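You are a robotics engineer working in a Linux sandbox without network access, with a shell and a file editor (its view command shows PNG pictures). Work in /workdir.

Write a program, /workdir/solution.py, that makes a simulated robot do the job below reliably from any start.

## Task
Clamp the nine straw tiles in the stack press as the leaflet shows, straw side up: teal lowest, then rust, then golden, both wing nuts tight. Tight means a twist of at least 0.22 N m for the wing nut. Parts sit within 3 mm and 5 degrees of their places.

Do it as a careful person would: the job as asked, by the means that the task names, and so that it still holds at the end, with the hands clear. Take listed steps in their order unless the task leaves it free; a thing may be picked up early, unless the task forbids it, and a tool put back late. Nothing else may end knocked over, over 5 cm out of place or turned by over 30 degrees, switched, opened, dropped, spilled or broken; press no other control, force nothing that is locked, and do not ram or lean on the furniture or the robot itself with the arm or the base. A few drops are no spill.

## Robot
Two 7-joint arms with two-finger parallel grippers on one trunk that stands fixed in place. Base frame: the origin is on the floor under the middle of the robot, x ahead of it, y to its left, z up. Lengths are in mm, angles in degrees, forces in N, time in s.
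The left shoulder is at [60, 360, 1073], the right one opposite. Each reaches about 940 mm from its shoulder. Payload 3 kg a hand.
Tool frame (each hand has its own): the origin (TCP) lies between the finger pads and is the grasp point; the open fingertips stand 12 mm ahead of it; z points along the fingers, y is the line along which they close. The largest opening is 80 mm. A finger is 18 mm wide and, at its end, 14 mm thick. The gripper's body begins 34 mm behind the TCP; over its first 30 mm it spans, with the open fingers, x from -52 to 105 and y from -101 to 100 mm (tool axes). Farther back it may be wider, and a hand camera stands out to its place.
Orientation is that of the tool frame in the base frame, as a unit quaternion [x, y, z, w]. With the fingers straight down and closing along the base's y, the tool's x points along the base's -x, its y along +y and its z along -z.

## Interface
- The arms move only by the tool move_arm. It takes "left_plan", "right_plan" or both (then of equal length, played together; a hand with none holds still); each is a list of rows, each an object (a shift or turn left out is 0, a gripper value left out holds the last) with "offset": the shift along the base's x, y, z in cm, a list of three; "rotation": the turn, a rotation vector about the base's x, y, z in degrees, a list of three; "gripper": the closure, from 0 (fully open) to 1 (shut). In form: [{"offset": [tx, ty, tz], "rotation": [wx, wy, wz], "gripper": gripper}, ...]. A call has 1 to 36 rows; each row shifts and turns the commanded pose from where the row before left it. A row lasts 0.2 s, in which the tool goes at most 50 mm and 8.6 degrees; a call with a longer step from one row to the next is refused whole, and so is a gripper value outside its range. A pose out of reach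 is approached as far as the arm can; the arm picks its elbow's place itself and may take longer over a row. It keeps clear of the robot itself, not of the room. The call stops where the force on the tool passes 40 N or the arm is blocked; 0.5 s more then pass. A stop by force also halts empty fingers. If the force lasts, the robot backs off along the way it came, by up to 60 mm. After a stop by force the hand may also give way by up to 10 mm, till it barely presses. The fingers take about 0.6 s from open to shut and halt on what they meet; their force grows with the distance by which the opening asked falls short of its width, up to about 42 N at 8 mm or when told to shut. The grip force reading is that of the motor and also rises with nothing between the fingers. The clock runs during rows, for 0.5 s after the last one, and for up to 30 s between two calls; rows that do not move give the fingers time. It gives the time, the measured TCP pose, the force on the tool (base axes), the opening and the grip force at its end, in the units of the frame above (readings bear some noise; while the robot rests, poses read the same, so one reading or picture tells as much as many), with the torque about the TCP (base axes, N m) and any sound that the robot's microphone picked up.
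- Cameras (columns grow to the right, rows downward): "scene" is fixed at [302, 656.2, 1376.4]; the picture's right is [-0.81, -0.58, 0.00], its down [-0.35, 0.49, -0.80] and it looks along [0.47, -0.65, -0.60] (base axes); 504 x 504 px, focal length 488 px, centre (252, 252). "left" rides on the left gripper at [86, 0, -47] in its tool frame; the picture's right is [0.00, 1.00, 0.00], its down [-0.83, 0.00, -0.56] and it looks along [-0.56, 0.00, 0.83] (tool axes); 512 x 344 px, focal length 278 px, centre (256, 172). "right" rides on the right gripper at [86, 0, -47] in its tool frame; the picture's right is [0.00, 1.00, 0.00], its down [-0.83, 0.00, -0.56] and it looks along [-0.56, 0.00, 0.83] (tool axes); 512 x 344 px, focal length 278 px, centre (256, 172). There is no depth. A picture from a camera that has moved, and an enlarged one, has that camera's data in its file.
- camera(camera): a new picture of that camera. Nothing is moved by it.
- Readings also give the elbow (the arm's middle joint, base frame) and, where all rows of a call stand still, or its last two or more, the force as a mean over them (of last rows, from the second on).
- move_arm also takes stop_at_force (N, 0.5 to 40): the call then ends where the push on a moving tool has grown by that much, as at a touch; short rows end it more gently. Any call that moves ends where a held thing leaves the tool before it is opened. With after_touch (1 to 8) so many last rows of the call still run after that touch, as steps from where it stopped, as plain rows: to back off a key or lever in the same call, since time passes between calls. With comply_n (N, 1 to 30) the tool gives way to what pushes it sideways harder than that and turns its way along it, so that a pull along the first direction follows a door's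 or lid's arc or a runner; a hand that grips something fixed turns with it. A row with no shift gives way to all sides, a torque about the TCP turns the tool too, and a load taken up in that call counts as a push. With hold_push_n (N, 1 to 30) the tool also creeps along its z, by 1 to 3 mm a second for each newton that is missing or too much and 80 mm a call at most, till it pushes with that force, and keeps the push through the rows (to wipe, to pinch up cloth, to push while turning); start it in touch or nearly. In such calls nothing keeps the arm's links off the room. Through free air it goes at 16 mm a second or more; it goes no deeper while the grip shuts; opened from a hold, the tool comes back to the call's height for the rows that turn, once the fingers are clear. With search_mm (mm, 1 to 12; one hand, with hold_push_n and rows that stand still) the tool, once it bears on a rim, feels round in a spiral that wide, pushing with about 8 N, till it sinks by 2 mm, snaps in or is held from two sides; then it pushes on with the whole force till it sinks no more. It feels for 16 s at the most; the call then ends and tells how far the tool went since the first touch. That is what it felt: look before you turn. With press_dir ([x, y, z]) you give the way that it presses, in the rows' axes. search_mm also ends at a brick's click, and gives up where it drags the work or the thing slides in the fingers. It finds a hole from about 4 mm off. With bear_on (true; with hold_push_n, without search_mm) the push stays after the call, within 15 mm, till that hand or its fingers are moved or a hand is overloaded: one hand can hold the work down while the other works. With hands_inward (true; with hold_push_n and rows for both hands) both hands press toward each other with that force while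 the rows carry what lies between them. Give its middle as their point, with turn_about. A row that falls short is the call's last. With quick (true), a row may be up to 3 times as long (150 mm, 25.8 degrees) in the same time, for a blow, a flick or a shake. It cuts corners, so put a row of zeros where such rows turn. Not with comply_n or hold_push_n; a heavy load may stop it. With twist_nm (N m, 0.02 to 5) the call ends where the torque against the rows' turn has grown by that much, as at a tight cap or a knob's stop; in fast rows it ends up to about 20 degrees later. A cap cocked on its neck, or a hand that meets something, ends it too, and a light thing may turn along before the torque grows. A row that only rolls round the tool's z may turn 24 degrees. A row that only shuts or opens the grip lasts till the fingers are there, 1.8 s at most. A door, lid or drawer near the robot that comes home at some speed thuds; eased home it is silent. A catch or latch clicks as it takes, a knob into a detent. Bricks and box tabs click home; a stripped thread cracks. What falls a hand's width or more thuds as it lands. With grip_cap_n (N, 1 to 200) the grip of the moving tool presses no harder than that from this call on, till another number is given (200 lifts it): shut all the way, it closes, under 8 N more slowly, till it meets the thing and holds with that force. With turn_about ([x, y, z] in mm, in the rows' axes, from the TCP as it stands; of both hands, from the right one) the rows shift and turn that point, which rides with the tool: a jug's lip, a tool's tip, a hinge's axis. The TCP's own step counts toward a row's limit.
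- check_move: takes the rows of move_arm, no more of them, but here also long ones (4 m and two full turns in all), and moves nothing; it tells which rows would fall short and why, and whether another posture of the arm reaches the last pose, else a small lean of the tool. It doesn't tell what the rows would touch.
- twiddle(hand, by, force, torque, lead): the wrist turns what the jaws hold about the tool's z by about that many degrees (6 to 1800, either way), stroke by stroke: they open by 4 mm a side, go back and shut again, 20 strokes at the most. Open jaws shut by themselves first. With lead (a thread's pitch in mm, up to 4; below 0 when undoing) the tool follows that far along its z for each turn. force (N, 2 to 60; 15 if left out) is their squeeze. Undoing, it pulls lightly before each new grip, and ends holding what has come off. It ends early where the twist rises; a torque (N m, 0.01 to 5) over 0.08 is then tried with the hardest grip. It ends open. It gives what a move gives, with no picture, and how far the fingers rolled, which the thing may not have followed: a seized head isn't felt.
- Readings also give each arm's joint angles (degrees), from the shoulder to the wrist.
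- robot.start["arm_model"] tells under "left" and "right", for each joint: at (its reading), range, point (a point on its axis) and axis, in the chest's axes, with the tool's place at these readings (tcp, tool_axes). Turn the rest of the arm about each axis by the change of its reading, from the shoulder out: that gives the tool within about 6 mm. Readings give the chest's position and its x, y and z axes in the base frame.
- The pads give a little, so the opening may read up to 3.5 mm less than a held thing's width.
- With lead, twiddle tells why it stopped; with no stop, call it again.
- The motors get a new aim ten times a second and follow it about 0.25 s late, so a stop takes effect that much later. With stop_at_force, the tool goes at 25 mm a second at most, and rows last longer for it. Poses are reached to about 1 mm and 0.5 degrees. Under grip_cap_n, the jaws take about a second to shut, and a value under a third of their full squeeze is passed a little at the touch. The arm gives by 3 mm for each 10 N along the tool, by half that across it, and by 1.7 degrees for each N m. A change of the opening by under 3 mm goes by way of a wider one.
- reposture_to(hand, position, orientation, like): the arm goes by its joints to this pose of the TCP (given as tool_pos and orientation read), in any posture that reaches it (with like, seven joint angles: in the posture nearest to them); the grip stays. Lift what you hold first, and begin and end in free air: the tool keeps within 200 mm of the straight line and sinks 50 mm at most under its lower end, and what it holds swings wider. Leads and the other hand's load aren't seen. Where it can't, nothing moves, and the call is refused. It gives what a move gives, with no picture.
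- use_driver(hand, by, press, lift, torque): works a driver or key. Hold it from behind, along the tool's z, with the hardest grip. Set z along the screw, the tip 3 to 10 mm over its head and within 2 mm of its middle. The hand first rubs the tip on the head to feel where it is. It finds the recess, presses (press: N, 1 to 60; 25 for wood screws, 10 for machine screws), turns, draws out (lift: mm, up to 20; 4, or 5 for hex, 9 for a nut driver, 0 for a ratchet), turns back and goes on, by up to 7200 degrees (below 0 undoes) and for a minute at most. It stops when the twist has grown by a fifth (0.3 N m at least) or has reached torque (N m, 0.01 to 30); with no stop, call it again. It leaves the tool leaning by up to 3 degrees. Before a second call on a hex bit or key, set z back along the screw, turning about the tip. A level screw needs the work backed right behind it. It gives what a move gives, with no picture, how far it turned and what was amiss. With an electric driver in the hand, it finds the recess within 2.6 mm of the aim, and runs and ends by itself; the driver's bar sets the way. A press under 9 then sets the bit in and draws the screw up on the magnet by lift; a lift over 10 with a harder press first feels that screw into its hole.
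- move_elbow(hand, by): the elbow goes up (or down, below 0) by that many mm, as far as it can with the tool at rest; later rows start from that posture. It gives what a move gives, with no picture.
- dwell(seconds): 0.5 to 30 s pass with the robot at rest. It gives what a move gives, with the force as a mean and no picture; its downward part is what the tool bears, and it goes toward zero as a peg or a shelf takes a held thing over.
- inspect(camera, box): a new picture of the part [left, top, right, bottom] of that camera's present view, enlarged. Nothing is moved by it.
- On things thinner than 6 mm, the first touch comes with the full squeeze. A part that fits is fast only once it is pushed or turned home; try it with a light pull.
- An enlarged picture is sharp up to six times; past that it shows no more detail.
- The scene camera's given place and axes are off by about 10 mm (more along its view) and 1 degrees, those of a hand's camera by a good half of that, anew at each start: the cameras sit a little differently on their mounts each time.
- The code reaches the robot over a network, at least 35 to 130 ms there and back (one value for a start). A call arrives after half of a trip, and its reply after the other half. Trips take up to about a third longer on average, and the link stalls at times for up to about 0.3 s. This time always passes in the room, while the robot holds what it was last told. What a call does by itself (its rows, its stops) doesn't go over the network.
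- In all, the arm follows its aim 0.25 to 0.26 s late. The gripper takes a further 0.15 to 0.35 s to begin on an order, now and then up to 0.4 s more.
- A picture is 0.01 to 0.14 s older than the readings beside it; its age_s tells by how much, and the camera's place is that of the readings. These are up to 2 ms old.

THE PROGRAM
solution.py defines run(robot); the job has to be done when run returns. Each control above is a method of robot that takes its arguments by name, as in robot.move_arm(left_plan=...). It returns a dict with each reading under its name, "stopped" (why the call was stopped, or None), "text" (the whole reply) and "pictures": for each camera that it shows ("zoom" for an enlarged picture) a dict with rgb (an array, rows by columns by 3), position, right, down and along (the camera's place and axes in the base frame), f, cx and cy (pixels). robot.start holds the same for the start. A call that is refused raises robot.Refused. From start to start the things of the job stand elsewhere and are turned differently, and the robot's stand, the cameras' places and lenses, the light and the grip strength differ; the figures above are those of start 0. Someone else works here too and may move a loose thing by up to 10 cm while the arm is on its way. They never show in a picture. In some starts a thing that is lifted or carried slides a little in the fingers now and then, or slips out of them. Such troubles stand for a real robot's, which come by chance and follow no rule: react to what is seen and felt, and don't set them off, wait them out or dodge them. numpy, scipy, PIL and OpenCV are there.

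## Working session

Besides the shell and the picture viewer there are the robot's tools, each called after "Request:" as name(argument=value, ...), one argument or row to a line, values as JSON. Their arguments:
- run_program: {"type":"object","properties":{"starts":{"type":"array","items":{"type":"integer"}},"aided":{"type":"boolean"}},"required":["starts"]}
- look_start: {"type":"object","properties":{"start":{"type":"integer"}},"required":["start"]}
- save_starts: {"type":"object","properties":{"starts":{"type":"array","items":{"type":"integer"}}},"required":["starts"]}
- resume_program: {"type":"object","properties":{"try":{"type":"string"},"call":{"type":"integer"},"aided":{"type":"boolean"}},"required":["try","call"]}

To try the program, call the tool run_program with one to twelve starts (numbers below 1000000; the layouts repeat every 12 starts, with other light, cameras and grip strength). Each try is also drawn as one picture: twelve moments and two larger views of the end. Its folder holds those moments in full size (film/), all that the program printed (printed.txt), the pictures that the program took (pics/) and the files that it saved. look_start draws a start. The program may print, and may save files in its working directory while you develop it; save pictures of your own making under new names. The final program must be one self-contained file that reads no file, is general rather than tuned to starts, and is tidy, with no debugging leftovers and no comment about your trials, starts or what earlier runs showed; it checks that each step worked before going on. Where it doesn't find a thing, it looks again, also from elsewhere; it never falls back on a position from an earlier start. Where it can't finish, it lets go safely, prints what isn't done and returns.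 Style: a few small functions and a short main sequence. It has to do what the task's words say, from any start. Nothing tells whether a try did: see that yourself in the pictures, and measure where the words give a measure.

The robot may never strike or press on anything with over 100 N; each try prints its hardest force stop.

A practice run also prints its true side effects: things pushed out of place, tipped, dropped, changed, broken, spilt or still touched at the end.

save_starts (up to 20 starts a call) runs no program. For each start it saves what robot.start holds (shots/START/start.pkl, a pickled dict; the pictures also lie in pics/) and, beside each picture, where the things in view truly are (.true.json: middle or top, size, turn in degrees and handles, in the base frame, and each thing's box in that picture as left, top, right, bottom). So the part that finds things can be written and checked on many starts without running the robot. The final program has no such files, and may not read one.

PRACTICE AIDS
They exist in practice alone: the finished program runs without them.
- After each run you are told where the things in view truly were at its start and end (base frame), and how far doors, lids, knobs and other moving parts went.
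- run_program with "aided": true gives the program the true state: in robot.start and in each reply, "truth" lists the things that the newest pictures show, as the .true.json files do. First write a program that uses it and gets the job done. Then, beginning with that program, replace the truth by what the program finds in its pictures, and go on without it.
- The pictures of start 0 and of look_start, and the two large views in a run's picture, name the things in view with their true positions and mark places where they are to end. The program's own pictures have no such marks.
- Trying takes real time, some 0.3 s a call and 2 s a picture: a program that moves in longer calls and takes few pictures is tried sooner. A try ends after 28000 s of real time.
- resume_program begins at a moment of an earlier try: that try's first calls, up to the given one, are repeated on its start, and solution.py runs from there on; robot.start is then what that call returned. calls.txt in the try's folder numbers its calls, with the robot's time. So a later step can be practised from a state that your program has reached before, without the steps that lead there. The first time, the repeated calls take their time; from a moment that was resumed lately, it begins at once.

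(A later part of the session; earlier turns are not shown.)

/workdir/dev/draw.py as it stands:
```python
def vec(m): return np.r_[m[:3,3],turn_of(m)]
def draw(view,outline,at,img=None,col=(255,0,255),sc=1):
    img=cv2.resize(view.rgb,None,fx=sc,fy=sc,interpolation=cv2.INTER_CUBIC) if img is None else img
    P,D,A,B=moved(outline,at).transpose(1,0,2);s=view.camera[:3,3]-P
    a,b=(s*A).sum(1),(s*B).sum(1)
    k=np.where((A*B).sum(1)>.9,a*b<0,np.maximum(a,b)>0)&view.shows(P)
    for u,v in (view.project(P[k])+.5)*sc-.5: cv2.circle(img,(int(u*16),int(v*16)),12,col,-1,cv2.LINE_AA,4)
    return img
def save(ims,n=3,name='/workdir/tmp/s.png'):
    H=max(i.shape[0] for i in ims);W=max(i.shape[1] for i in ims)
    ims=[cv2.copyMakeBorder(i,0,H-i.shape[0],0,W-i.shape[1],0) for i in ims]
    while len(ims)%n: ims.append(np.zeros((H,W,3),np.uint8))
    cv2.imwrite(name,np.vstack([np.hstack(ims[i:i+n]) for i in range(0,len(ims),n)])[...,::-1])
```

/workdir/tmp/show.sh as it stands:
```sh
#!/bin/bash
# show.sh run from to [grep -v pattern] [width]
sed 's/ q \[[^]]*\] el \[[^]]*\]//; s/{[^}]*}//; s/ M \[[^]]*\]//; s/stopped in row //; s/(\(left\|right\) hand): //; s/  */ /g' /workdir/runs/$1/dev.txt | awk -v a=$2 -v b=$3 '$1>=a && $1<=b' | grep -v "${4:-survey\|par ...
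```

Request:
run_program(
  starts=[20,21,22,23,25,26,27,29,31,104,200,206],
)

```text
start 20: the program ran to its end; ended at 1888 s after 1040 calls; force stops 0; side effects: none; picture: runs/023_start20/film.png
truly, at the start (base frame, mm): iron press base middle [776.0, -37.0, 795.0], turned -101.0 degrees; teal straw tile middle [738.0, -312.0, 745.0], turned -90.0 degrees; teal straw tile middle [610.0, -205.0, 745.0], turned -92.0 degrees; teal straw tile middle [927.0, -351.0, 745.0], turned -47.0 degrees; beaded caul middle [615.0, 319.0, 747.0], turned -82.0 degrees; rust straw tile middle [587.0, -401.0, 745.0], turned -93.0 degrees; rust straw tile middle [752.0, -219.0, 745.0], turned -93.0 degrees; rust straw tile middle [909.0, -231.0, 745.0], turned -68.0 degrees; beaded caul middle [722.0, 335.0, 747.0], turned -95.0 degrees; golden straw tile middle [831.0, -228.0, 745.0], turned -76.0 degrees; golden straw tile middle [622.0, -326.0, 745.0], turned -76.0 degrees; golden straw tile middle [795.0, -426.0, 745.0], turned -56.0 degrees; dark pressure bar middle [843.0, 264.0, 749.0], turned -90.0 degrees; thick washer middle [689.0, 144.0, 744.0], turned -64.0 degrees; thick washer middle [650.0, -63.0, 744.0], turned -106.0 degrees; wing nut middle [620.0, 24.0, 751.0], turned -106.0 degrees
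truly, at the end (base frame, mm): iron press base middle [776.0, -37.0, 795.0], turned -101.0 degrees; teal straw tile middle [787.0, 23.0, 767.0], turned -101.0 degrees; teal straw tile middle [775.0, -36.0, 767.0], turned -101.0 degrees; beaded caul middle [775.0, -37.0, 779.0], turned -101.0 degrees; rust straw tile middle [775.0, -37.0, 788.0], turned -101.0 degrees; rust straw tile middle [786.0, 23.0, 789.0], turned -101.0 degrees; rust straw tile middle [763.0, -95.0, 788.0], turned 169.0 degrees; beaded caul middle [776.0, -36.0, 801.0], turned -101.0 degrees; golden straw tile middle [776.0, -36.0, 810.0], turned -11.0 degrees; dark pressure bar middle [777.0, -37.0, 824.0], turned -101.0 degrees; thick washer middle [798.0, 71.0, 837.0], turned -76.0 degrees; thick washer middle [755.0, -144.0, 837.0], turned -65.0 degrees; wing nut middle [797.0, 71.0, 852.0], turned -128.0 degrees; wing nut middle [754.0, -145.0, 852.0], turned -19.0 degrees; crank wheel middle [670.0, 560.0, 760.0], turned -90.0 degrees
The nine tiles are in the press, and both wing nuts are tight.

start 21: the program ran to its end; ended at 1458 s after 561 calls; force stops 0; side effects: none; picture: runs/023_start21/film.png
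truly, at the start (base frame, mm): iron press base middle [776.0, -17.0, 795.0], turned -97.0 degrees; teal straw tile middle [762.0, -311.0, 745.0], turned -93.0 degrees; teal straw tile middle [611.0, -186.0, 745.0], turned -70.0 degrees; teal straw tile middle [909.0, -321.0, 745.0], turned -63.0 degrees; beaded caul middle [674.0, 269.0, 747.0], turned -91.0 degrees; rust straw tile middle [617.0, -406.0, 745.0], turned -125.0 degrees; rust straw tile middle [732.0, -215.0, 745.0], turned -115.0 degrees; rust straw tile middle [834.0, -321.0, 745.0], turned -90.0 degrees; beaded caul middle [752.0, 320.0, 747.0], turned -90.0 degrees; golden straw tile middle [890.0, -186.0, 745.0], turned -118.0 degrees; golden straw tile middle [677.0, -311.0, 745.0], turned -90.0 degrees; golden straw tile middle [798.0, -428.0, 745.0], turned -59.0 degrees; dark pressure bar middle [856.0, 325.0, 749.0], turned -102.0 degrees; thick washer middle [601.0, 42.0, 744.0], turned -58.0 degrees; thick washer middle [657.0, 81.0, 744.0], turned -116.0 degrees; wing nut middle [649.0, -28.0, 751.0], turned -110.0 degrees
truly, at the end (base frame, mm): iron press base middle [776.0, -17.0, 795.0], turned -98.0 degrees; teal straw tile middle [783.0, 43.0, 767.0], turned -8.0 degrees; beaded caul middle [776.0, -17.0, 779.0], turned 82.0 degrees; rust straw tile middle [784.0, 42.0, 789.0], turned -8.0 degrees; beaded caul middle [776.0, -17.0, 801.0], turned -98.0 degrees; dark pressure bar middle [776.0, -17.0, 825.0], turned 83.0 degrees; thick washer middle [790.0, 92.0, 838.0], turned -47.0 degrees; thick washer middle [761.0, -126.0, 838.0], turned -105.0 degrees; wing nut middle [790.0, 92.0, 859.0], turned 45.0 degrees; wing nut middle [676.0, -109.0, 748.0], turned -103.0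 degrees; crank wheel middle [670.0, 560.0, 760.0], turned -90.0 degrees
 195.6 TROUBLE the right hand did not get where it should (stopped in row 11 (right hand): the held thing left the tool; the commanded pose is now the measured one)
 223.0 TROUBLE the teal tile is not where it was
1003.8 TROUBLE the wing nut has slipped out
1058.7 TROUBLE the wing nut is not where it was
1113.5 TROUBLE the wing nut is not where it was
1170.6 TROUBLE the wing nut is not where it was
Not done: the wing nut has slipped. The press is not clamped. Parts not on it: 2 x wing nut.

start 22: the program ran to its end; ended at 1928 s after 1058 calls; force stops 1, the hardest at 40 N; side effects: none; picture: runs/023_start22/film.png
truly, at the start (base frame, mm): iron press base middle [769.0, 14.0, 795.0], turned -87.0 degrees; teal straw tile middle [767.0, -310.0, 745.0], turned -92.0 degrees; teal straw tile middle [665.0, -166.0, 745.0], turned -93.0 degrees; teal straw tile middle [908.0, -370.0, 745.0], turned -122.0 degrees; beaded caul middle [601.0, 268.0, 747.0], turned -94.0 degrees; rust straw tile middle [633.0, -388.0, 745.0], turned -100.0 degrees; rust straw tile middle [737.0, -173.0, 745.0], turned -86.0 degrees; rust straw tile middle [833.0, -302.0, 745.0], turned -87.0 degrees; beaded caul middle [719.0, 312.0, 747.0], turned -98.0 degrees; golden straw tile middle [851.0, -196.0, 745.0], turned -91.0 degrees; golden straw tile middle [595.0, -223.0, 745.0], turned -97.0 degrees; golden straw tile middle [722.0, -384.0, 745.0], turned -64.0 degrees; dark pressure bar middle [835.0, 318.0, 749.0], turned -91.0 degrees; thick washer middle [662.0, 95.0, 744.0], turned -117.0 degrees; thick washer middle [632.0, 33.0, 744.0], turned -93.0 degrees; wing nut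 middle [654.0, -51.0, 751.0], turned -89.0 degrees
truly, at the end (base frame, mm): iron press base middle [770.0, 14.0, 795.0], turned -87.0 degrees; teal straw tile middle [766.0, 75.0, 767.0], turned 3.0 degrees; teal straw tile middle [770.0, 15.0, 767.0], turned -87.0 degrees; teal straw tile middle [773.0, -45.0, 767.0], turned -177.0 degrees; beaded caul middle [770.0, 14.0, 779.0], turned -87.0 degrees; rust straw tile middle [774.0, -46.0, 788.0], turned -87.0 degrees; rust straw tile middle [771.0, 13.0, 788.0], turned -177.0 degrees; beaded caul middle [769.0, 15.0, 800.0], turned -87.0 degrees; golden straw tile middle [772.0, -44.0, 810.0], turned 3.0 degrees; golden straw tile middle [769.0, 15.0, 810.0], turned -87.0 degrees; dark pressure bar middle [770.0, 14.0, 824.0], turned -87.0 degrees; thick washer middle [775.0, -95.0, 837.0], turned -51.0 degrees; thick washer middle [765.0, 125.0, 837.0], turned -126.0 degrees; wing nut middle [775.0, -95.0, 852.0], turned 2.0 degrees; wing nut middle [764.0, 124.0, 852.0], turned -154.0 degrees
 786.3 TROUBLE the left hand was stopped (stopped in row 2 (left hand): the force on the tool passed its limit at 40 N (the readings are from after the stop); the co
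The nine tiles are in the press, and both wing nuts are tight.

start 23: the program ran to its end; ended at 2060 s after 1041 calls; force stops 0; side effects: none; picture: runs/023_start23/film.png
truly, at the start (base frame, mm): iron press base middle [769.0, 4.0, 795.0], turned -82.0 degrees; teal straw tile middle [761.0, -324.0, 745.0], turned -89.0 degrees; teal straw tile middle [665.0, -232.0, 745.0], turned -115.0 degrees; teal straw tile middle [910.0, -281.0, 745.0], turned -83.0 degrees; beaded caul middle [609.0, 313.0, 747.0], turned -88.0 degrees; rust straw tile middle [644.0, -420.0, 745.0], turned -76.0 degrees; rust straw tile middle [750.0, -239.0, 745.0], turned -63.0 degrees; rust straw tile middle [923.0, -199.0, 745.0], turned -54.0 degrees; beaded caul middle [740.0, 327.0, 747.0], turned -83.0 degrees; golden straw tile middle [834.0, -228.0, 745.0], turned -105.0 degrees; golden straw tile middle [624.0, -335.0, 745.0], turned -85.0 degrees; golden straw tile middle [838.0, -427.0, 745.0], turned -69.0 degrees; dark pressure bar middle [831.0, 345.0, 749.0], turned -88.0 degrees; thick washer middle [670.0, 122.0, 744.0], turned -71.0 degrees; thick washer middle [631.0, -52.0, 744.0], turned -98.0 degrees; wing nut middle [621.0, 2.0, 751.0], turned -91.0 degrees
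truly, at the end (base frame, mm): iron press base middle [769.0, 4.0, 795.0], turned -82.0 degrees; teal straw tile middle [770.0, 5.0, 767.0], turned 8.0 degrees; teal straw tile middle [778.0, -55.0, 767.0], turned -81.0 degrees; teal straw tile middle [761.0, 65.0, 767.0], turned 8.0 degrees; beaded caul middle [769.0, 5.0, 779.0], turned -82.0 degrees; rust straw tile middle [769.0, 5.0, 788.0], turned 98.0 degrees; rust straw tile middle [760.0, 65.0, 788.0], turned 8.0 degrees; rust straw tile middle [777.0, -54.0, 788.0], turned 8.0 degrees; beaded caul middle [770.0, 4.0, 800.0], turned -82.0 degrees; dark pressure bar middle [770.0, 5.0, 824.0], turned -82.0 degrees; thick washer middle [785.0, -105.0, 837.0], turned -1.0 degrees; thick washer middle [754.0, 113.0, 837.0], turned -31.0 degrees; wing nut middle [753.0, 113.0, 852.0], turned -107.0 degrees; wing nut middle [785.0, -104.0, 852.0], turned 9.0 degrees; crank wheel middle [670.0, 560.0, 760.0], turned -90.0 degrees
 656.5 TROUBLE the left hand did not get where it should (stopped in row 7 (left hand): the held thing left the tool; the commanded pose is now the measured one)
The nine tiles are in the press, and both wing nuts are tight.

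start 25: the program ran to its end; ended at 2024 s after 1086 calls; force stops 0; side effects: none; picture: runs/023_start25/film.png
truly, at the start (base frame, mm): iron press base middle [773.0, -3.0, 795.0], turned -83.0 degrees; teal straw tile middle [761.0, -302.0, 745.0], turned -77.0 degrees; teal straw tile middle [618.0, -214.0, 745.0], turned -95.0 degrees; teal straw tile middle [900.0, -414.0, 745.0], turned -87.0 degrees; beaded caul middle [651.0, 263.0, 747.0], turned -86.0 degrees; rust straw tile middle [654.0, -428.0, 745.0], turned -87.0 degrees; rust straw tile middle [712.0, -196.0, 745.0], turned -94.0 degrees; rust straw tile middle [835.0, -324.0, 745.0], turned -87.0 degrees; beaded caul middle [747.0, 291.0, 747.0], turned -83.0 degrees; golden straw tile middle [791.0, -204.0, 745.0], turned -78.0 degrees; golden straw tile middle [634.0, -317.0, 745.0], turned -112.0 degrees; golden straw tile middle [755.0, -401.0, 745.0], turned -93.0 degrees; dark pressure bar middle [895.0, 284.0, 749.0], turned -76.0 degrees; thick washer middle [593.0, 58.0, 744.0], turned -97.0 degrees; thick washer middle [676.0, -45.0, 744.0], turned -84.0 degrees; wing nut middle [629.0, -16.0, 751.0], turned -79.0 degrees
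truly, at the end (base frame, mm): iron press base middle [772.0, -2.0, 795.0], turned -83.0 degrees; teal straw tile middle [765.0, 57.0, 767.0], turned 7.0 degrees; teal straw tile middle [773.0, -2.0, 767.0], turned 7.0 degrees; teal straw tile middle [780.0, -61.0, 767.0], turned -173.0 degrees; beaded caul middle [773.0, -3.0, 779.0], turned -83.0 degrees; rust straw tile middle [781.0, -63.0, 788.0], turned -83.0 degrees; rust straw tile middle [774.0, -3.0, 788.0], turned -173.0 degrees; rust straw tile middle [766.0, 56.0, 789.0], turned 7.0 degrees; beaded caul middle [773.0, -3.0, 800.0], turned -83.0 degrees; golden straw tile middle [773.0, -3.0, 810.0], turned -83.0 degrees; golden straw tile middle [765.0, 56.0, 810.0], turned 7.0 degrees; dark pressure bar middle [773.0, -2.0, 824.0], turned -83.0 degrees; thick washer middle [759.0, 106.0, 837.0], turned -77.0 degrees; thick washer middle [786.0, -112.0, 837.0], turned -17.0 degrees; wing nut middle [759.0, 107.0, 852.0], turned -173.0 degrees; wing nut middle [786.0, -112.0, 852.0], turned 11.0 degrees
 260.7 TROUBLE the right hand did not get where it should (stopped in row 7 (right hand): the held thing left the tool; the commanded pose is now the measured one)
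 352.5 TROUBLE the caul is not where it was
The nine tiles are in the press, and both wing nuts are tight.

start 26: the program ran to its end; ended at 1975 s after 1071 calls; force stops 1, the hardest at 40 N; side effects: none; picture: runs/023_start26/film.png
truly, at the start (base frame, mm): iron press base middle [770.0, -12.0, 795.0], turned -98.0 degrees; teal straw tile middle [747.0, -290.0, 745.0], turned -95.0 degrees; teal straw tile middle [649.0, -173.0, 745.0], turned -117.0 degrees; teal straw tile middle [929.0, -351.0, 745.0], turned -104.0 degrees; beaded caul middle [619.0, 319.0, 747.0], turned -92.0 degrees; rust straw tile middle [594.0, -359.0, 745.0], turned -104.0 degrees; rust straw tile middle [741.0, -203.0, 745.0], turned -85.0 degrees; rust straw tile middle [823.0, -316.0, 745.0], turned -121.0 degrees; beaded caul middle [727.0, 310.0, 747.0], turned -100.0 degrees; golden straw tile middle [856.0, -211.0, 745.0], turned -98.0 degrees; golden straw tile middle [608.0, -267.0, 745.0], turned -125.0 degrees; golden straw tile middle [859.0, -424.0, 745.0], turned -96.0 degrees; dark pressure bar middle [837.0, 332.0, 749.0], turned -96.0 degrees; thick washer middle [642.0, 142.0, 744.0], turned -123.0 degrees; thick washer middle [677.0, 83.0, 744.0], turned -100.0 degrees; wing nut middle [631.0, -11.0, 751.0], turned -108.0 degrees
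truly, at the end (base frame, mm): iron press base middle [770.0, -11.0, 795.0], turned -98.0 degrees; teal straw tile middle [770.0, -12.0, 767.0], turned -8.0 degrees; teal straw tile middle [778.0, 49.0, 767.0], turned -98.0 degrees; teal straw tile middle [763.0, -70.0, 767.0], turned 172.0 degrees; beaded caul middle [771.0, -12.0, 779.0], turned -98.0 degrees; rust straw tile middle [763.0, -71.0, 788.0], turned -97.0 degrees; rust straw tile middle [779.0, 47.0, 788.0], turned -7.0 degrees; rust straw tile middle [771.0, -12.0, 788.0], turned -97.0 degrees; beaded caul middle [771.0, -12.0, 800.0], turned -98.0 degrees; golden straw tile middle [763.0, -71.0, 810.0], turned -8.0 degrees; golden straw tile middle [771.0, -12.0, 810.0], turned -98.0 degrees; golden straw tile middle [778.0, 47.0, 810.0], turned -8.0 degrees; dark pressure bar middle [770.0, -12.0, 824.0], turned 82.0 degrees; thick washer middle [785.0, 97.0, 837.0], turned -136.0 degrees; wing nut middle [785.0, 98.0, 852.0], turned -165.0 degrees; crank wheel middle [670.0, 560.0, 760.0], turned -90.0 degrees
 435.1 TROUBLE the rust tile was missed
The nine tiles are in the press, and both wing nuts are tight.

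start 27: the program ran to its end; ended at 2028 s after 1051 calls; force stops 0; side effects: none; picture: runs/023_start27/film.png
truly, at the start (base frame, mm): iron press base middle [778.0, -39.0, 795.0], turned -100.0 degrees; teal straw tile middle [736.0, -310.0, 745.0], turned -87.0 degrees; teal straw tile middle [625.0, -233.0, 745.0], turned -78.0 degrees; teal straw tile middle [885.0, -395.0, 745.0], turned -102.0 degrees; beaded caul middle [625.0, 301.0, 747.0], turned -74.0 degrees; rust straw tile middle [593.0, -388.0, 745.0], turned -74.0 degrees; rust straw tile middle [737.0, -231.0, 745.0], turned -115.0 degrees; rust straw tile middle [883.0, -298.0, 745.0], turned -64.0 degrees; beaded caul middle [736.0, 273.0, 747.0], turned -91.0 degrees; golden straw tile middle [834.0, -225.0, 745.0], turned -96.0 degrees; golden straw tile middle [664.0, -314.0, 745.0], turned -88.0 degrees; golden straw tile middle [741.0, -434.0, 745.0], turned -70.0 degrees; dark pressure bar middle [866.0, 321.0, 749.0], turned -96.0 degrees; thick washer middle [615.0, 115.0, 744.0], turned -91.0 degrees; thick washer middle [629.0, 67.0, 744.0], turned -89.0 degrees; wing nut middle [665.0, -23.0, 751.0], turned -75.0 degrees
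truly, at the end (base frame, mm): iron press base middle [777.0, -39.0, 795.0], turned -100.0 degrees; teal straw tile middle [767.0, -98.0, 767.0], turned -10.0 degrees; teal straw tile middle [777.0, -40.0, 767.0], turned -100.0 degrees; teal straw tile middle [788.0, 20.0, 767.0], turned -10.0 degrees; beaded caul middle [778.0, -39.0, 779.0], turned -100.0 degrees; rust straw tile middle [768.0, -97.0, 788.0], turned -10.0 degrees; rust straw tile middle [778.0, -39.0, 788.0], turned -100.0 degrees; rust straw tile middle [789.0, 20.0, 788.0], turned -10.0 degrees; beaded caul middle [777.0, -39.0, 800.0], turned -100.0 degrees; golden straw tile middle [788.0, 20.0, 810.0], turned -100.0 degrees; golden straw tile middle [778.0, -38.0, 810.0], turned -100.0 degrees; golden straw tile middle [766.0, -97.0, 810.0], turned -100.0 degrees; dark pressure bar middle [778.0, -39.0, 824.0], turned -100.0 degrees; thick washer middle [797.0, 69.0, 837.0], turned -95.0 degrees; thick washer middle [757.0, -148.0, 837.0], turned -110.0 degrees; wing nut middle [758.0, -148.0, 852.0], turned 6.0 degrees
 929.7 TROUBLE the washer does not go down
1299.7 TROUBLE the right hand did not get where it should (stopped in row 7 (right hand): the held thing left the tool; the commanded pose is now the measured one)
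The nine tiles are in the press, and both wing nuts are tight.

start 29: the program ran to its end; ended at 2146 s after 1034 calls; force stops 0; side effects: none; picture: runs/023_start29/film.png
truly, at the start (base frame, mm): iron press base middle [781.0, -14.0, 795.0], turned -98.0 degrees; teal straw tile middle [767.0, -322.0, 745.0], turned -85.0 degrees; teal straw tile middle [597.0, -134.0, 745.0], turned -89.0 degrees; teal straw tile middle [941.0, -378.0, 745.0], turned -100.0 degrees; beaded caul middle [658.0, 316.0, 747.0], turned -82.0 degrees; rust straw tile middle [679.0, -401.0, 745.0], turned -66.0 degrees; rust straw tile middle [734.0, -214.0, 745.0], turned -92.0 degrees; rust straw tile middle [841.0, -352.0, 745.0], turned -98.0 degrees; beaded caul middle [755.0, 270.0, 747.0], turned -93.0 degrees; golden straw tile middle [809.0, -202.0, 745.0], turned -100.0 degrees; golden straw tile middle [646.0, -310.0, 745.0], turned -107.0 degrees; golden straw tile middle [759.0, -437.0, 745.0], turned -86.0 degrees; dark pressure bar middle [839.0, 290.0, 749.0], turned -91.0 degrees; thick washer middle [643.0, 126.0, 744.0], turned -57.0 degrees; thick washer middle [627.0, 68.0, 744.0], turned -118.0 degrees; wing nut middle [676.0, -14.0, 751.0], turned -97.0 degrees
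truly, at the end (base frame, mm): iron press base middle [781.0, -14.0, 795.0], turned -98.0 degrees; teal straw tile middle [790.0, 45.0, 767.0], turned -8.0 degrees; teal straw tile middle [781.0, -14.0, 767.0], turned 172.0 degrees; teal straw tile middle [772.0, -73.0, 767.0], turned 172.0 degrees; beaded caul middle [781.0, -14.0, 779.0], turned -98.0 degrees; rust straw tile middle [781.0, -13.0, 788.0], turned 82.0 degrees; rust straw tile middle [773.0, -72.0, 788.0], turned -98.0 degrees; rust straw tile middle [791.0, 46.0, 788.0], turned -8.0 degrees; beaded caul middle [781.0, -15.0, 800.0], turned 82.0 degrees; golden straw tile middle [790.0, 44.0, 810.0], turned -98.0 degrees; golden straw tile middle [782.0, -14.0, 810.0], turned -98.0 degrees; golden straw tile middle [772.0, -74.0, 810.0], turned -98.0 degrees; dark pressure bar middle [781.0, -15.0, 824.0], turned -98.0 degrees; thick washer middle [797.0, 94.0, 837.0], turned -63.0 degrees; thick washer middle [766.0, -123.0, 837.0], turned -151.0 degrees; wing nut middle [765.0, -123.0, 851.0], turned -73.0 degrees
1097.5 TROUBLE the wing nut is not where it was
1155.3 TROUBLE the wing nut is not where it was
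1213.8 TROUBLE the wing nut is not where it was
1272.4 TROUBLE the wing nut is not where it was
1331.3 TROUBLE the wing nut is not where it was
The nine tiles are in the press, and both wing nuts are tight.

start 31: the program ran to its end; ended at 1962 s after 1003 calls; force stops 0; side effects: none; picture: runs/023_start31/film.png
truly, at the start (base frame, mm): iron press base middle [754.0, -15.0, 795.0], turned -95.0 degrees; teal straw tile middle [752.0, -296.0, 745.0], turned -98.0 degrees; teal straw tile middle [673.0, -217.0, 745.0], turned -82.0 degrees; teal straw tile middle [925.0, -363.0, 745.0], turned -113.0 degrees; beaded caul middle [651.0, 301.0, 747.0], turned -84.0 degrees; rust straw tile middle [666.0, -392.0, 745.0], turned -69.0 degrees; rust straw tile middle [746.0, -204.0, 745.0], turned -79.0 degrees; rust straw tile middle [829.0, -348.0, 745.0], turned -108.0 degrees; beaded caul middle [744.0, 343.0, 747.0], turned -92.0 degrees; golden straw tile middle [826.0, -251.0, 745.0], turned -87.0 degrees; golden straw tile middle [593.0, -218.0, 745.0], turned -94.0 degrees; golden straw tile middle [737.0, -390.0, 745.0], turned -89.0 degrees; dark pressure bar middle [909.0, 298.0, 749.0], turned -75.0 degrees; thick washer middle [604.0, 67.0, 744.0], turned -100.0 degrees; thick washer middle [652.0, 26.0, 744.0], turned -84.0 degrees; wing nut middle [638.0, -40.0, 751.0], turned -99.0 degrees
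truly, at the end (base frame, mm): iron press base middle [754.0, -16.0, 795.0], turned -95.0 degrees; teal straw tile middle [759.0, 44.0, 767.0], turned -94.0 degrees; teal straw tile middle [755.0, -15.0, 767.0], turned -5.0 degrees; teal straw tile middle [750.0, -75.0, 767.0], turned 175.0 degrees; beaded caul middle [755.0, -16.0, 779.0], turned -95.0 degrees; rust straw tile middle [756.0, -15.0, 788.0], turned -5.0 degrees; rust straw tile middle [751.0, -76.0, 788.0], turned -95.0 degrees; rust straw tile middle [760.0, 44.0, 789.0], turned -95.0 degrees; beaded caul middle [755.0, -16.0, 801.0], turned -95.0 degrees; golden straw tile middle [751.0, -76.0, 810.0], turned -5.0 degrees; golden straw tile middle [756.0, -16.0, 810.0], turned -95.0 degrees; golden straw tile middle [760.0, 43.0, 810.0], turned -4.0 degrees; dark pressure bar middle [755.0, -16.0, 824.0], turned -95.0 degrees; thick washer middle [763.0, 94.0, 837.0], turned -106.0 degrees; thick washer middle [746.0, -125.0, 837.0], turned -12.0 degrees; wing nut middle [745.0, -125.0, 852.0], turned -19.0 degrees
The nine tiles are in the press, and both wing nuts are tight.

start 104: the program ran to its end; ended at 772 s after 368 calls; force stops 1, the hardest at 40 N; side effects: stack nut2 is still touched; picture: runs/023_start104/film.png
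truly, at the start (base frame, mm): iron press base middle [776.0, -37.0, 795.0], turned -101.0 degrees; teal straw tile middle [738.0, -312.0, 745.0], turned -90.0 degrees; teal straw tile middle [610.0, -205.0, 745.0], turned -92.0 degrees; teal straw tile middle [927.0, -351.0, 745.0], turned -47.0 degrees; beaded caul middle [615.0, 319.0, 747.0], turned -82.0 degrees; rust straw tile middle [587.0, -401.0, 745.0], turned -93.0 degrees; rust straw tile middle [752.0, -219.0, 745.0], turned -93.0 degrees; rust straw tile middle [909.0, -231.0, 745.0], turned -68.0 degrees; beaded caul middle [722.0, 335.0, 747.0], turned -95.0 degrees; golden straw tile middle [831.0, -228.0, 745.0], turned -76.0 degrees; golden straw tile middle [622.0, -326.0, 745.0], turned -76.0 degrees; golden straw tile middle [795.0, -426.0, 745.0], turned -56.0 degrees; dark pressure bar middle [843.0, 264.0, 749.0], turned -90.0 degrees; thick washer middle [689.0, 144.0, 744.0], turned -64.0 degrees; thick washer middle [650.0, -63.0, 744.0], turned -106.0 degrees; wing nut middle [620.0, 24.0, 751.0], turned -106.0 degrees
truly, at the end (base frame, mm): iron press base middle [776.0, -37.0, 795.0], turned -101.0 degrees; teal straw tile middle [738.0, -312.0, 745.0], turned -90.0 degrees; teal straw tile middle [610.0, -205.0, 745.0], turned -92.0 degrees; teal straw tile middle [927.0, -351.0, 745.0], turned -47.0 degrees; beaded caul middle [776.0, -38.0, 772.0], turned -101.0 degrees; rust straw tile middle [587.0, -401.0, 745.0], turned -93.0 degrees; rust straw tile middle [752.0, -219.0, 745.0], turned -93.0 degrees; rust straw tile middle [909.0, -231.0, 745.0], turned -68.0 degrees; beaded caul middle [776.0, -36.0, 786.0], turned -101.0 degrees; golden straw tile middle [833.0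, -231.0, 745.0], turned -73.0 degrees; golden straw tile middle [622.0, -326.0, 745.0], turned -76.0 degrees; golden straw tile middle [795.0, -426.0, 745.0], turned -56.0 degrees; dark pressure bar middle [776.0, -37.0, 802.0], turned -101.0 degrees; thick washer middle [689.0, 144.0, 744.0], turned -64.0 degrees; thick washer middle [652.0, -65.0, 744.0], turned -107.0 degrees; wing nut middle [806.0, -213.0, 749.0], turned 14.0 degrees
 228.5 TROUBLE the fingers met something
 266.1 TROUBLE the left hand did not get where it should (stopped in row 8 (left hand): the held thing left the tool; the commanded pose is now the measured one)
 353.7 GOT IT 0
 503.2 GOT IT 1
 586.4 TROUBLE the right hand did not get where it should (stopped in row 13 (right hand): the held thing left the tool; the commanded pose is now the measured one)
 626.8 GOT IT 2
 672.2 GOT IT 3
 772.2 TROUBLE the left hand did not get where it should (None)
 772.2 TROUBLE there is no room for the wing nut
 772.2 TROUBLE there is no room for the wing nut
 772.2 GAVE UP

start 200: the program ran to its end; ended at 1801 s after 613 calls; force stops 0; side effects: none; picture: runs/023_start200/film.png
truly, at the start (base frame, mm): iron press base middle [776.0, -37.0, 795.0], turned -101.0 degrees; teal straw tile middle [738.0, -313.0, 745.0], turned -90.0 degrees; teal straw tile middle [610.0, -206.0, 745.0], turned -92.0 degrees; teal straw tile middle [927.0, -352.0, 745.0], turned -47.0 degrees; beaded caul middle [615.0, 319.0, 747.0], turned -82.0 degrees; rust straw tile middle [587.0, -401.0, 745.0], turned -93.0 degrees; rust straw tile middle [752.0, -220.0, 745.0], turned -93.0 degrees; rust straw tile middle [909.0, -232.0, 745.0], turned -68.0 degrees; beaded caul middle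 [722.0, 335.0, 747.0], turned -95.0 degrees; golden straw tile middle [831.0, -228.0, 745.0], turned -76.0 degrees; golden straw tile middle [621.0, -326.0, 745.0], turned -76.0 degrees; golden straw tile middle [795.0, -427.0, 745.0], turned -56.0 degrees; dark pressure bar middle [843.0, 263.0, 749.0], turned -90.0 degrees; thick washer middle [690.0, 144.0, 744.0], turned -64.0 degrees; thick washer middle [650.0, -63.0, 744.0], turned -106.0 degrees; wing nut middle [620.0, 24.0, 751.0], turned -106.0 degrees
truly, at the end (base frame, mm): iron press base middle [776.0, -37.0, 795.0], turned -101.0 degrees; teal straw tile middle [738.0, -313.0, 745.0], turned -90.0 degrees; teal straw tile middle [600.0, -241.0, 745.0], turned 79.0 degrees; teal straw tile middle [927.0, -352.0, 745.0], turned -47.0 degrees; beaded caul middle [600.0, 209.0, 747.0], turned -101.0 degrees; rust straw tile middle [726.0, -194.0, 753.0], turned -107.0 degrees; rust straw tile middle [752.0, -220.0, 745.0], turned -93.0 degrees; rust straw tile middle [909.0, -232.0, 745.0], turned -68.0 degrees; beaded caul middle [721.0, 335.0, 747.0], turned -95.0 degrees; golden straw tile middle [831.0, -228.0, 745.0], turned -76.0 degrees; golden straw tile middle [701.0, -242.0, 750.0], turned -114.0 degrees; golden straw tile middle [795.0, -427.0, 745.0], turned -56.0 degrees; dark pressure bar middle [843.0, 263.0, 749.0], turned -90.0 degrees; thick washer middle [690.0, 144.0, 744.0], turned -64.0 degrees; thick washer middle [650.0, -63.0, 744.0], turned -106.0 degrees; wing nut middle [620.0, 24.0, 751.0], turned -106.0 degrees
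 422.0 CLEARED teal tile flip
 606.3 CLEARED rust tile base
 689.6 CLEARED golden tile tile
 946.9 CLEARED teal tile edge
1138.5 CLEARED caul plank
1325.4 TROUBLE the fingers met something
1477.0 TROUBLE the fingers met something
1628.7 TROUBLE the fingers met something
1775.6 TROUBLE the fingers met something
OVERTIME

start 206: the program ran to its end; ended at 853 s after 344 calls; force stops 0; side effects: stack golden2 is still touched; picture: runs/023_start206/film.png
truly, at the start (base frame, mm): iron press base middle [770.0, -12.0, 795.0], turned -98.0 degrees; teal straw tile middle [747.0, -290.0, 745.0], turned -95.0 degrees; teal straw tile middle [649.0, -174.0, 745.0], turned -117.0 degrees; teal straw tile middle [929.0, -351.0, 745.0], turned -104.0 degrees; beaded caul middle [619.0, 318.0, 747.0], turned -92.0 degrees; rust straw tile middle [594.0, -359.0, 745.0], turned -104.0 degrees; rust straw tile middle [741.0, -203.0, 745.0], turned -85.0 degrees; rust straw tile middle [823.0, -316.0, 745.0], turned -121.0 degrees; beaded caul middle [727.0, 310.0, 747.0], turned -100.0 degrees; golden straw tile middle [856.0, -211.0, 745.0], turned -98.0 degrees; golden straw tile middle [608.0, -267.0, 745.0], turned -125.0 degrees; golden straw tile middle [859.0, -424.0, 745.0], turned -97.0 degrees; dark pressure bar middle [837.0, 332.0, 749.0], turned -96.0 degrees; thick washer middle [642.0, 141.0, 744.0], turned -123.0 degrees; thick washer middle [677.0, 82.0, 744.0], turned -100.0 degrees; wing nut middle [631.0, -11.0, 751.0], turned -108.0 degrees
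truly, at the end (base frame, mm): iron press base middle [770.0, -12.0, 795.0], turned -98.0 degrees; teal straw tile middle [747.0, -290.0, 745.0], turned -95.0 degrees; teal straw tile middle [601.0, -181.0, 745.0], turned -97.0 degrees; teal straw tile middle [929.0, -351.0, 745.0], turned -104.0 degrees; beaded caul middle [619.0, 318.0, 747.0], turned -92.0 degrees; rust straw tile middle [594.0, -359.0, 745.0], turned -104.0 degrees; rust straw tile middle [740.0, -203.0, 745.0], turned -85.0 degrees; rust straw tile middle [691.0, -359.0, 745.0], turned -98.0 degrees; beaded caul middle [727.0, 310.0, 747.0], turned -100.0 degrees; golden straw tile middle [858.0, -211.0, 745.0], turned -95.0 degrees; golden straw tile middle [619.0, 250.0, 989.0], turned 0.0 degrees; golden straw tile middle [859.0, -424.0, 745.0], turned -97.0 degrees; dark pressure bar middle [837.0, 332.0, 749.0], turned -96.0 degrees; thick washer middle [642.0, 141.0, 744.0], turned -123.0 degrees; thick washer middle [677.0, 82.0, 744.0], turned -100.0 degrees; wing nut middle [631.0, -11.0, 751.0], turned -108.0 degrees
 436.5 CLEARED teal tile flip
 627.4 CLEARED rust tile base
 852.8 TROUBLE there is no room for the upturned tile
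 852.8 TROUBLE there is no room for the upturned tile
 852.8 TROUBLE there is no room for the upturned tile
 852.8 TROUBLE there is no room for the upturned tile
 852.8 TROUBLE there is no room for the upturned tile
 852.8 TROUBLE there is no room for the upturned tile
 852.8 GAVE UP
```

```bash
cd /workdir; cp solution.py tmp/solution_023.py; for s in 20 22 23 25 26 27 29 31; do echo -n "$s: "; grep TWIST runs/023_start$s/dev.txt | tail -4 | awk '{printf "%s %s, ", $3, $4}'; grep -c SOUND runs/023_start$s/dev.txt; done; grep -h SOUND runs/023_start{2?,31}/dev.txt | cut -c1-130 | head -20; ls runs/023_start20 | grep -v "^fit\|^state" ; tmp/show.sh 023_start22 770 800
```

```text
20: right 0.29, right 0.54, left 0.60, right 0.59, 0
22: left 0.51, right 0.31, right 0.36, right 0.37, 0
23: right 0.54, left 0.34, left 0.45, right 0.64, 0
25: right 0.36, right 0.31, right 0.31, right 0.36, 0
26: right 0.31, right 0.35, right 0.34, right 0.38, 0
27: right 0.28, right 0.45, left 0.36, right 0.56, 0
29: right 0.32, right 0.48, left 0.56, right 0.53, 0
31: right 0.35, right 0.60, left 0.70, right 0.60, 0
 195.6 SOUND -0.0006], [0.0001, 0.0006, 1.0]] heard: thud stopped in row 11 (right hand): the held thing left the
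calls.txt
dev.txt
film
film.png
pics
printed.txt
solution.py
 772.5 l approach.set_width 4 [767. 75.3 873. -86.8 0.1 0.1] w 33.9 F [-0.1 0.1 -0.1] 
 775.9 l approach.go 13 [631.8 30.4 870.2 -31.2 0.4 0. ] w 33.9 F [-0.2 -0.1 -0.1] 
 777.5 l approach.go 5 [632.1 34.5 798.6 -31.3 -0.3 0.1] w 33.9 F [-0.1 -0.3 -0.3] 
 778.6 l approach.go 3 [632.9 31.1 798.5 -31.3 -0.3 0.1] w 33.9 F [ 0.1 -0.2 -0.1] 
 778.6 fit 73 approach. change [0.15, 0.1, -0.0, -0.0, -0.0, 0.01] share 0.97 at [632.5 32.1 739.9 -0. -0. -1. ]
 778.6 carry washer left 9 [632.5 32.1 753.4 -31. 0. 0. ] [764.2 124. 846.4 -56.8 -0. 0. ]
 780.2 l take.settle 4 [633.8 32. 765.4 -30.9 0.3 0. ] w 33.9 F [-0.1 -0. -0.4] 
 781.4 l take.settle 3 [631.4 32.3 765.5 -30.7 0.3 0. ] w 33.9 F [ 0.2 -0.3 0.1] 
 782.5 l take.settle 3 [633.1 31.8 765.8 -30.7 0.3 0. ] w 33.9 F [-0.3 0. -0. ] 
 784.1 l take.move 5 [631. 31.4 754.1 -30.7 -0.1 -0.2] w 33.9 F [-0. -0.1 2.7] 
 785.3 l take.settle 3 [631.3 31.5 754. -31. -0.2 0.1] w 33.9 F [-5.5 1. 6.1] 
 786.3 l take.settle 3 [632.6 31.6 754.1 -31. -0.3 -0. ] w 34.0 F [-0.3 1.1 1.1] 2 the force on the tool passed its limit at 40 N (the readi
 786.3 TROUBLE the left hand was stopped (2 the force on the tool passed its limit at 40 N (the readings are from after the stop); the co
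 787.9 l recover.set_width 4 [632.4 31.4 754.1 -31. -0.3 -0. ] w 43.8 F [ 0.2 -0. 0.1] 
 789.6 l recover.rise 6 [632.2 31.2 797.9 -31. -0.3 -0. ] w 43.8 F [-0.2 -0.1 0.3] 
 795.0 STEP 94 110
```

```bash
cd /workdir; tmp/show.sh 023_start26 415 445; grep -n "40 N" runs/023_start104/dev.txt | cut -c1-200
```

```text
 415.2 r release.rise 6 [773.7 -1.6 842.2 82.3 5.1 0.1] w 56.7 F [ 0.1 -0.1 0.6] 
 415.2 fit 31 measure_stack. change [-0.12, -0.2, -0.75, 0.01, -0.0, 0.11] share 0.73 at [771.1 -12.8 740.1 0. 0. 82.2]
 415.2 fit 32 check_placed. change [-0.81, -2.08, 0.15, -0.56, 0.5, -0.15] share 0.69 at [773. -13.9 784.2 -0.8 0. 82. ]
 415.2 STEP 44 60
 420.9 r approach.set_width 4 [773.7 -1.6 842. 82.3 5.1 0.1] w 57.9 F [ 0. -0.1 -0. ] 
 424.3 r approach.go 13 [ 743.9 -206.3 850.5 96.4 19.9 0.1] w 57.9 F [ 0. -0.5 0.2] 
 425.7 r approach.go 4 [ 741.6 -205.8 802.6 96.3 19.9 -0. ] w 57.9 F [-0.2 0. -0.4] 
 425.7 fit 33 approach. change [-0.46, 0.94, -0.9, -0.01, -0.01, -1.03] share 1.00 at [ 741.5 -201.8 738.9 -0. -0. 5.3]
 425.7 carry rust tile right 13 [ 741.9 -205.9 756.8 95.3 20. 0. ] [778.7 42.5 801.9 82.2 20. -0. ]
 427.4 r take.settle 4 [ 742.2 -205.5 770.3 95.5 20. -0.1] w 57.9 F [ 0.5 -0. -0.1] 
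 429.0 r take.move 5 [ 740.7 -205.6 756.9 95. 20. -0. ] w 57.9 F [ 0.2 0.4 -0.2] 
 430.2 r take.settle 3 [ 741.3 -206.5 756.5 95. 20. -0. ] w 57.9 F [ 0. -0.2 0.1] 
 431.5 r take.settle 3 [ 743. -206.6 756.6 95. 20. -0. ] w 57.9 F [-0.1 0.1 -0.2] 
 432.7 r take.settle 3 [ 742.3 -205.3 757.1 95. 20. -0. ] w 57.9 F [-0.1 -0.4 0.2] 
 435.1 r take.set_width 4 [ 742.3 -205.3 757. 95. 20. -0. ] w 0.1 F [0.1 0. 0.2] 
 435.1 TROUBLE the rust tile was missed
 437.4 r recover.set_width 4 [ 742.3 -205.4 757. 95. 20. -0. ] w 40.1 F [-0.1 0. -0.1] 
 439.2 r recover.rise 6 [ 741.3 -205.1 802.7 95. 20. -0. ] w 40.1 F [-0.1 0. 0.2] 
191: 399.9 l take.move 7 {'stop_at_force': 5} [589.2  47.5 755.3 -41.8   9.7   0.1] w 50.9 F [-0.6  0.3  0. ] M [-0.05, -0.05, -0.01] q [ 30  39   0 116   6  14 -17] el [ 292  226 1264] stopped in row
```

```bash
cd /workdir; grep -n "passed its limit" runs/023_start{22,26,104}/dev.txt | cut -c1-260; tmp/show.sh 023_start26 439 480; tmp/show.sh 023_start104 385 410
```

```text
runs/023_start22/dev.txt:456: 786.3 l take.settle 3  [632.6  31.6 754.1 -31.   -0.3  -0. ] w 34.0 F [-0.3  1.1  1.1] M [0.02, -0.02, 0.0] q [24 47  5 98 -6 35  3] el [ 317  232 1227] stopped in row 2 (left hand): the force on the tool passed its limit at 40 N 
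runs/023_start22/dev.txt:457: 786.3 TROUBLE the left hand was stopped (stopped in row 2 (left hand): the force on the tool passed its limit at 40 N (the readings are from after the stop); the co
runs/023_start26/dev.txt:529: 951.8 l feel_in.bear_down 5 {'hold_push_n': 4, 'press_dir': [0, 0, -1], 'search_mm': 4} [784.5  97.9 865.3  67.4   0.3  -0.4] w 15.9 F [-1.1  0.6  0.2] M [0.01, 0.01, 0.03] q [ 27  56 -12  63  11  62  82] el [ 344  234 1181] stopp
runs/023_start104/dev.txt:191: 399.9 l take.move 7 {'stop_at_force': 5} [589.2  47.5 755.3 -41.8   9.7   0.1] w 50.9 F [-0.6  0.3  0. ] M [-0.05, -0.05, -0.01] q [ 30  39   0 116   6  14 -17] el [ 292  226 1264] stopped in row 6 (left hand): the force on the t
 439.2 r recover.rise 6 [ 741.3 -205.1 802.7 95. 20. -0. ] w 40.1 F [-0.1 0. 0.2] 
 445.5 STEP 44 60
 455.3 r approach.set_width 4 [ 589.2 -204.5 1079.8 0. 0.2 -0. ] w 58.1 F [-0.1 -0.2 0.1] 
 458.9 r approach.go 15 [ 657.6 -221.3 801.1 5.6 19.9 0.1] w 58.1 F [ 0.5 0. -0.2] 
 460.2 r approach.go 3 [ 658.1 -219.2 803.1 5.6 19.9 0.1] w 58.1 F [ 0.1 0.3 -0.5] 
 460.2 fit 34 approach. change [-0.53, 0.06, 0.0, 0.0, 0.03, -0.36] share 0.95 at [ 660.9 -218.9 739.9 -0. 0. 5.2]
 460.2 carry rust tile right 13 [ 656.8 -219.2 757.8 5.2 20. -0. ] [778.7 42.5 801.9 82.2 20. -0. ]
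 461.8 r take.settle 4 [ 655.3 -218.2 772.2 5.2 19.9 -0. ] w 58.1 F [-0.1 -0.1 -0.1] 
 463.1 r take.settle 3 [ 657.5 -219. 772.2 5.2 19.9 -0. ] w 58.1 F [-0.2 -0.1 -0.1] 
 464.7 r take.move 5 [ 656.6 -219.8 758. 5.2 19.9 -0. ] w 58.1 F [0. 0. 0.4] 
 466.5 r take.set_width 4 [ 656.6 -219.8 758. 5.2 19.9 -0. ] w 46.9 F [ 0.1 0.2 -0. ] 
 468.4 r take.rise 6 [ 658. -219.9 802.4 5.2 19.9 -0. ] w 46.9 F [-0. 0.1 -0.1] 
 472.5 r aim.go 17 [779.7 42.3 879.9 82.2 20.1 -0.1] w 46.9 F [0.4 0.2 0.2] 
 474.0 r aim.go 4 [778.1 41.6 847.8 82.1 20.1 -0.1] w 46.9 F [-0.3 -0. -0.7] 
 474.0 fit 35 check_load. change [0.13, -0.38, 0.16, -0.15, 0.11, 0.09] share 0.90 at [779.1 46. 829.9 -0.1 -0. 82.2]
 474.0 fit 36 check_load. change [0.14, -0.38, 0.16, -0.15, 0.11, 0.08] share 0.89 at [779.1 46. 829.9 -0.1 -0. 82.2]
 474.0 fit 37 measure_stack. change [-1.84, 0.44, 0.98, 0.0, -0.0, -0.25] share 0.69 at [770.4 -14.6 741. 0. 0. 81.9]
 475.8 r aim.settle 4 [778.4 40.9 808.2 82.1 20.1 -0.1] w 46.9 F [ 0.1 0.1 -0.4] 
 386.1 l approach.set_width 4 [399.8 339.6 961. 0. -0. -0.2] w 50.9 F [0.1 0.1 0.2] 
 396.3 l approach.go 18 [586.5 48. 800.6 -44. 9.8 0. ] w 50.9 F [ 0.5 -0.3 0. ] 
 396.3 match 25 toppled wing nut [592.9 41.9 740. -0. -0. 47.8] 0.76
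 396.3 carry toppled wing nut left 9 [588.4 46. 753.9 -42.2 10. -0. ] [586.7 47.7 753.9 -44.2 10. -0. ]
 398.2 l take.settle 3 [588. 45.5 775. -42.1 10.2 -0.3] w 50.9 F [ 0.1 -0. -0.2] 
 399.9 l take.move 7 [589.2 47.5 755.3 -41.8 9.7 0.1] w 50.9 F [-0.6 0.3 0. ] 6 the force on the tool passed its limit at 40 N (the readings
 401.7 l take.set_width 4 [588.6 47.4 754.4 -41.7 9.7 0.1] w 39.7 F [-0.7 0.1 0.6] 
 403.4 l take.rise 6 [590.5 46.3 799.9 -41.7 9.7 0.1] w 39.7 F [ 0.4 0. -0.3] 
 403.4 stand up
 409.0 l stand_up.go 24 [ 769.8 3.5 940.2 -171.4 0.3 0.3] w 39.7 F [-0.1 0.2 -0.1] 
 409.9 l stand_up.go 3 [ 778.7 -0.4 939.7 -170.8 -0.2 -0. ] w 39.6 F [ 0.2 -0.1 -0.7] 
```

```bash
cd /workdir; grep -v "^ *[0-9.]* [lr] " runs/023_start21/dev.txt | awk '$1>=990' | cut -c1-170
```

```text
 991.7   match 87 wing nut [651.1 -99.3 739.9  -0.   -0.   56.4] 0.83
 991.7   fit 88 approach. change [-0.46, 0.49, 0.44, 0.0, -0.0, -1.92] share 0.78 at [650.4 -99.4 740.4   0.   -0.   54.5]
 991.7 carry wing nut left 5 [650.4 -99.4 755.4  32.    0.   -0. ] [789.7  92.2 864.6  22.3   0.    0. ]
1003.8 TROUBLE the wing nut has slipped out
1058.7   match 89 wing nut [659.  -22.8 740.   -0.   -0.   50.9] 0.44
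1058.7   fit 90 approach. change [-0.15, 5.49, 0.11, -0.0, 0.0, 4.43] share 0.40 at [654.7 -19.4 740.1  -0.   -0.   55.3]
1058.7 TROUBLE the wing nut is not where it was
1113.5   match 91 wing nut [658.4 -22.8 739.9  -0.   -0.   47.4] 0.45
1113.5   fit 92 approach. change [4.36, 1.48, 0.07, -0.0, -0.0, -2.92] share 0.34 at [660.2 -18.6 740.   -0.   -0.   44.5]
1113.5 TROUBLE the wing nut is not where it was
1170.6   match 93 wing nut [658.2 -22.8 739.9  -0.   -0.   43.9] 0.43
1170.6   fit 94 approach. change [3.31, 2.61, 0.2, 0.0, -0.0, -2.6] share 0.34 at [658.8 -18.6 740.1  -0.   -0.   41.3]
1170.6 TROUBLE the wing nut is not where it was
1224.7   match 95 wing nut [657.3 -23.5 740.   -0.   -0.   50.9] 0.48
1224.7   fit 96 approach. change [4.86, 1.75, 0.19, -0.0, -0.0, -0.18] share 0.30 at [659.  -18.6 740.1  -0.   -0.   50.8]
1224.7 TROUBLE the wing nut is not where it was
1280.9   match 97 wing nut [656.6 -23.7 739.9  -0.   -0.   49.8] 0.49
1280.9   fit 98 approach. change [-7.42, 1.24, -0.03, -0.01, 0.0, 6.62] share 0.51 at [650.9 -28.6 739.9  -0.   -0.   56.5]
1280.9 TROUBLE the wing nut is not where it was
1335.8   match 99 wing nut [658.  -23.8 739.9  -0.   -0.   47.5] 0.46
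1335.8   fit 100 approach. change [1.46, 5.34, -0.11, -0.0, 0.0, -2.7] share 0.41 at [655.  -19.1 739.8  -0.   -0.   44.8]
1335.8 TROUBLE the wing nut is not where it was
1380.5 SLOW 16 approach.set_width
1391.0   match 101 wing nut [654.3 -26.4 739.9  -0.   -0.   56.5] 0.63
1391.0   fit 102 approach. change [-4.55, 2.98, 0.85, 0.0, 0.0, 12.24] share 0.75 at [649.3 -28.6 740.8  -0.   -0.   68.7]
1391.0 relay wing nut left 113 [649.3 -28.6 758.8 -21.3   0.    0. ] [600.    0.  758.   -7.6  -0.   -0. ]
1429.1   match 103 wing nut [599.1  -1.9 740.   -0.   -0.  -95.5] 0.90
1429.1   fit 104 approach. change [-0.03, -0.37, 0.75, 0.0, -0.0, -0.4] share 0.84 at [598.8  -1.8 740.7  -0.   -0.  -95.9]
1429.1 carry wing nut left 4 [598.8  -1.8 755.7 -73.4   0.   -0. ] [789.7  92.2 864.6  67.3  -0.   -0. ]
1442.9   fit 105 check_load. change [-0.61, -0.31, -2.58, -0.01, -0.36, 0.05] share 0.66 at [789.6  90.7 893.5   0.1  -0.2  44.9]
1442.9   fit 106 check_load. change [-0.38, -0.22, -2.72, -0.01, -0.42, 0.02] share 0.65 at [789.7  91.  893.3   0.1  -0.3  44.8]
1442.9 TROUBLE the wing nut has slipped
1442.9 TROUBLE the wing nut has slipped
```

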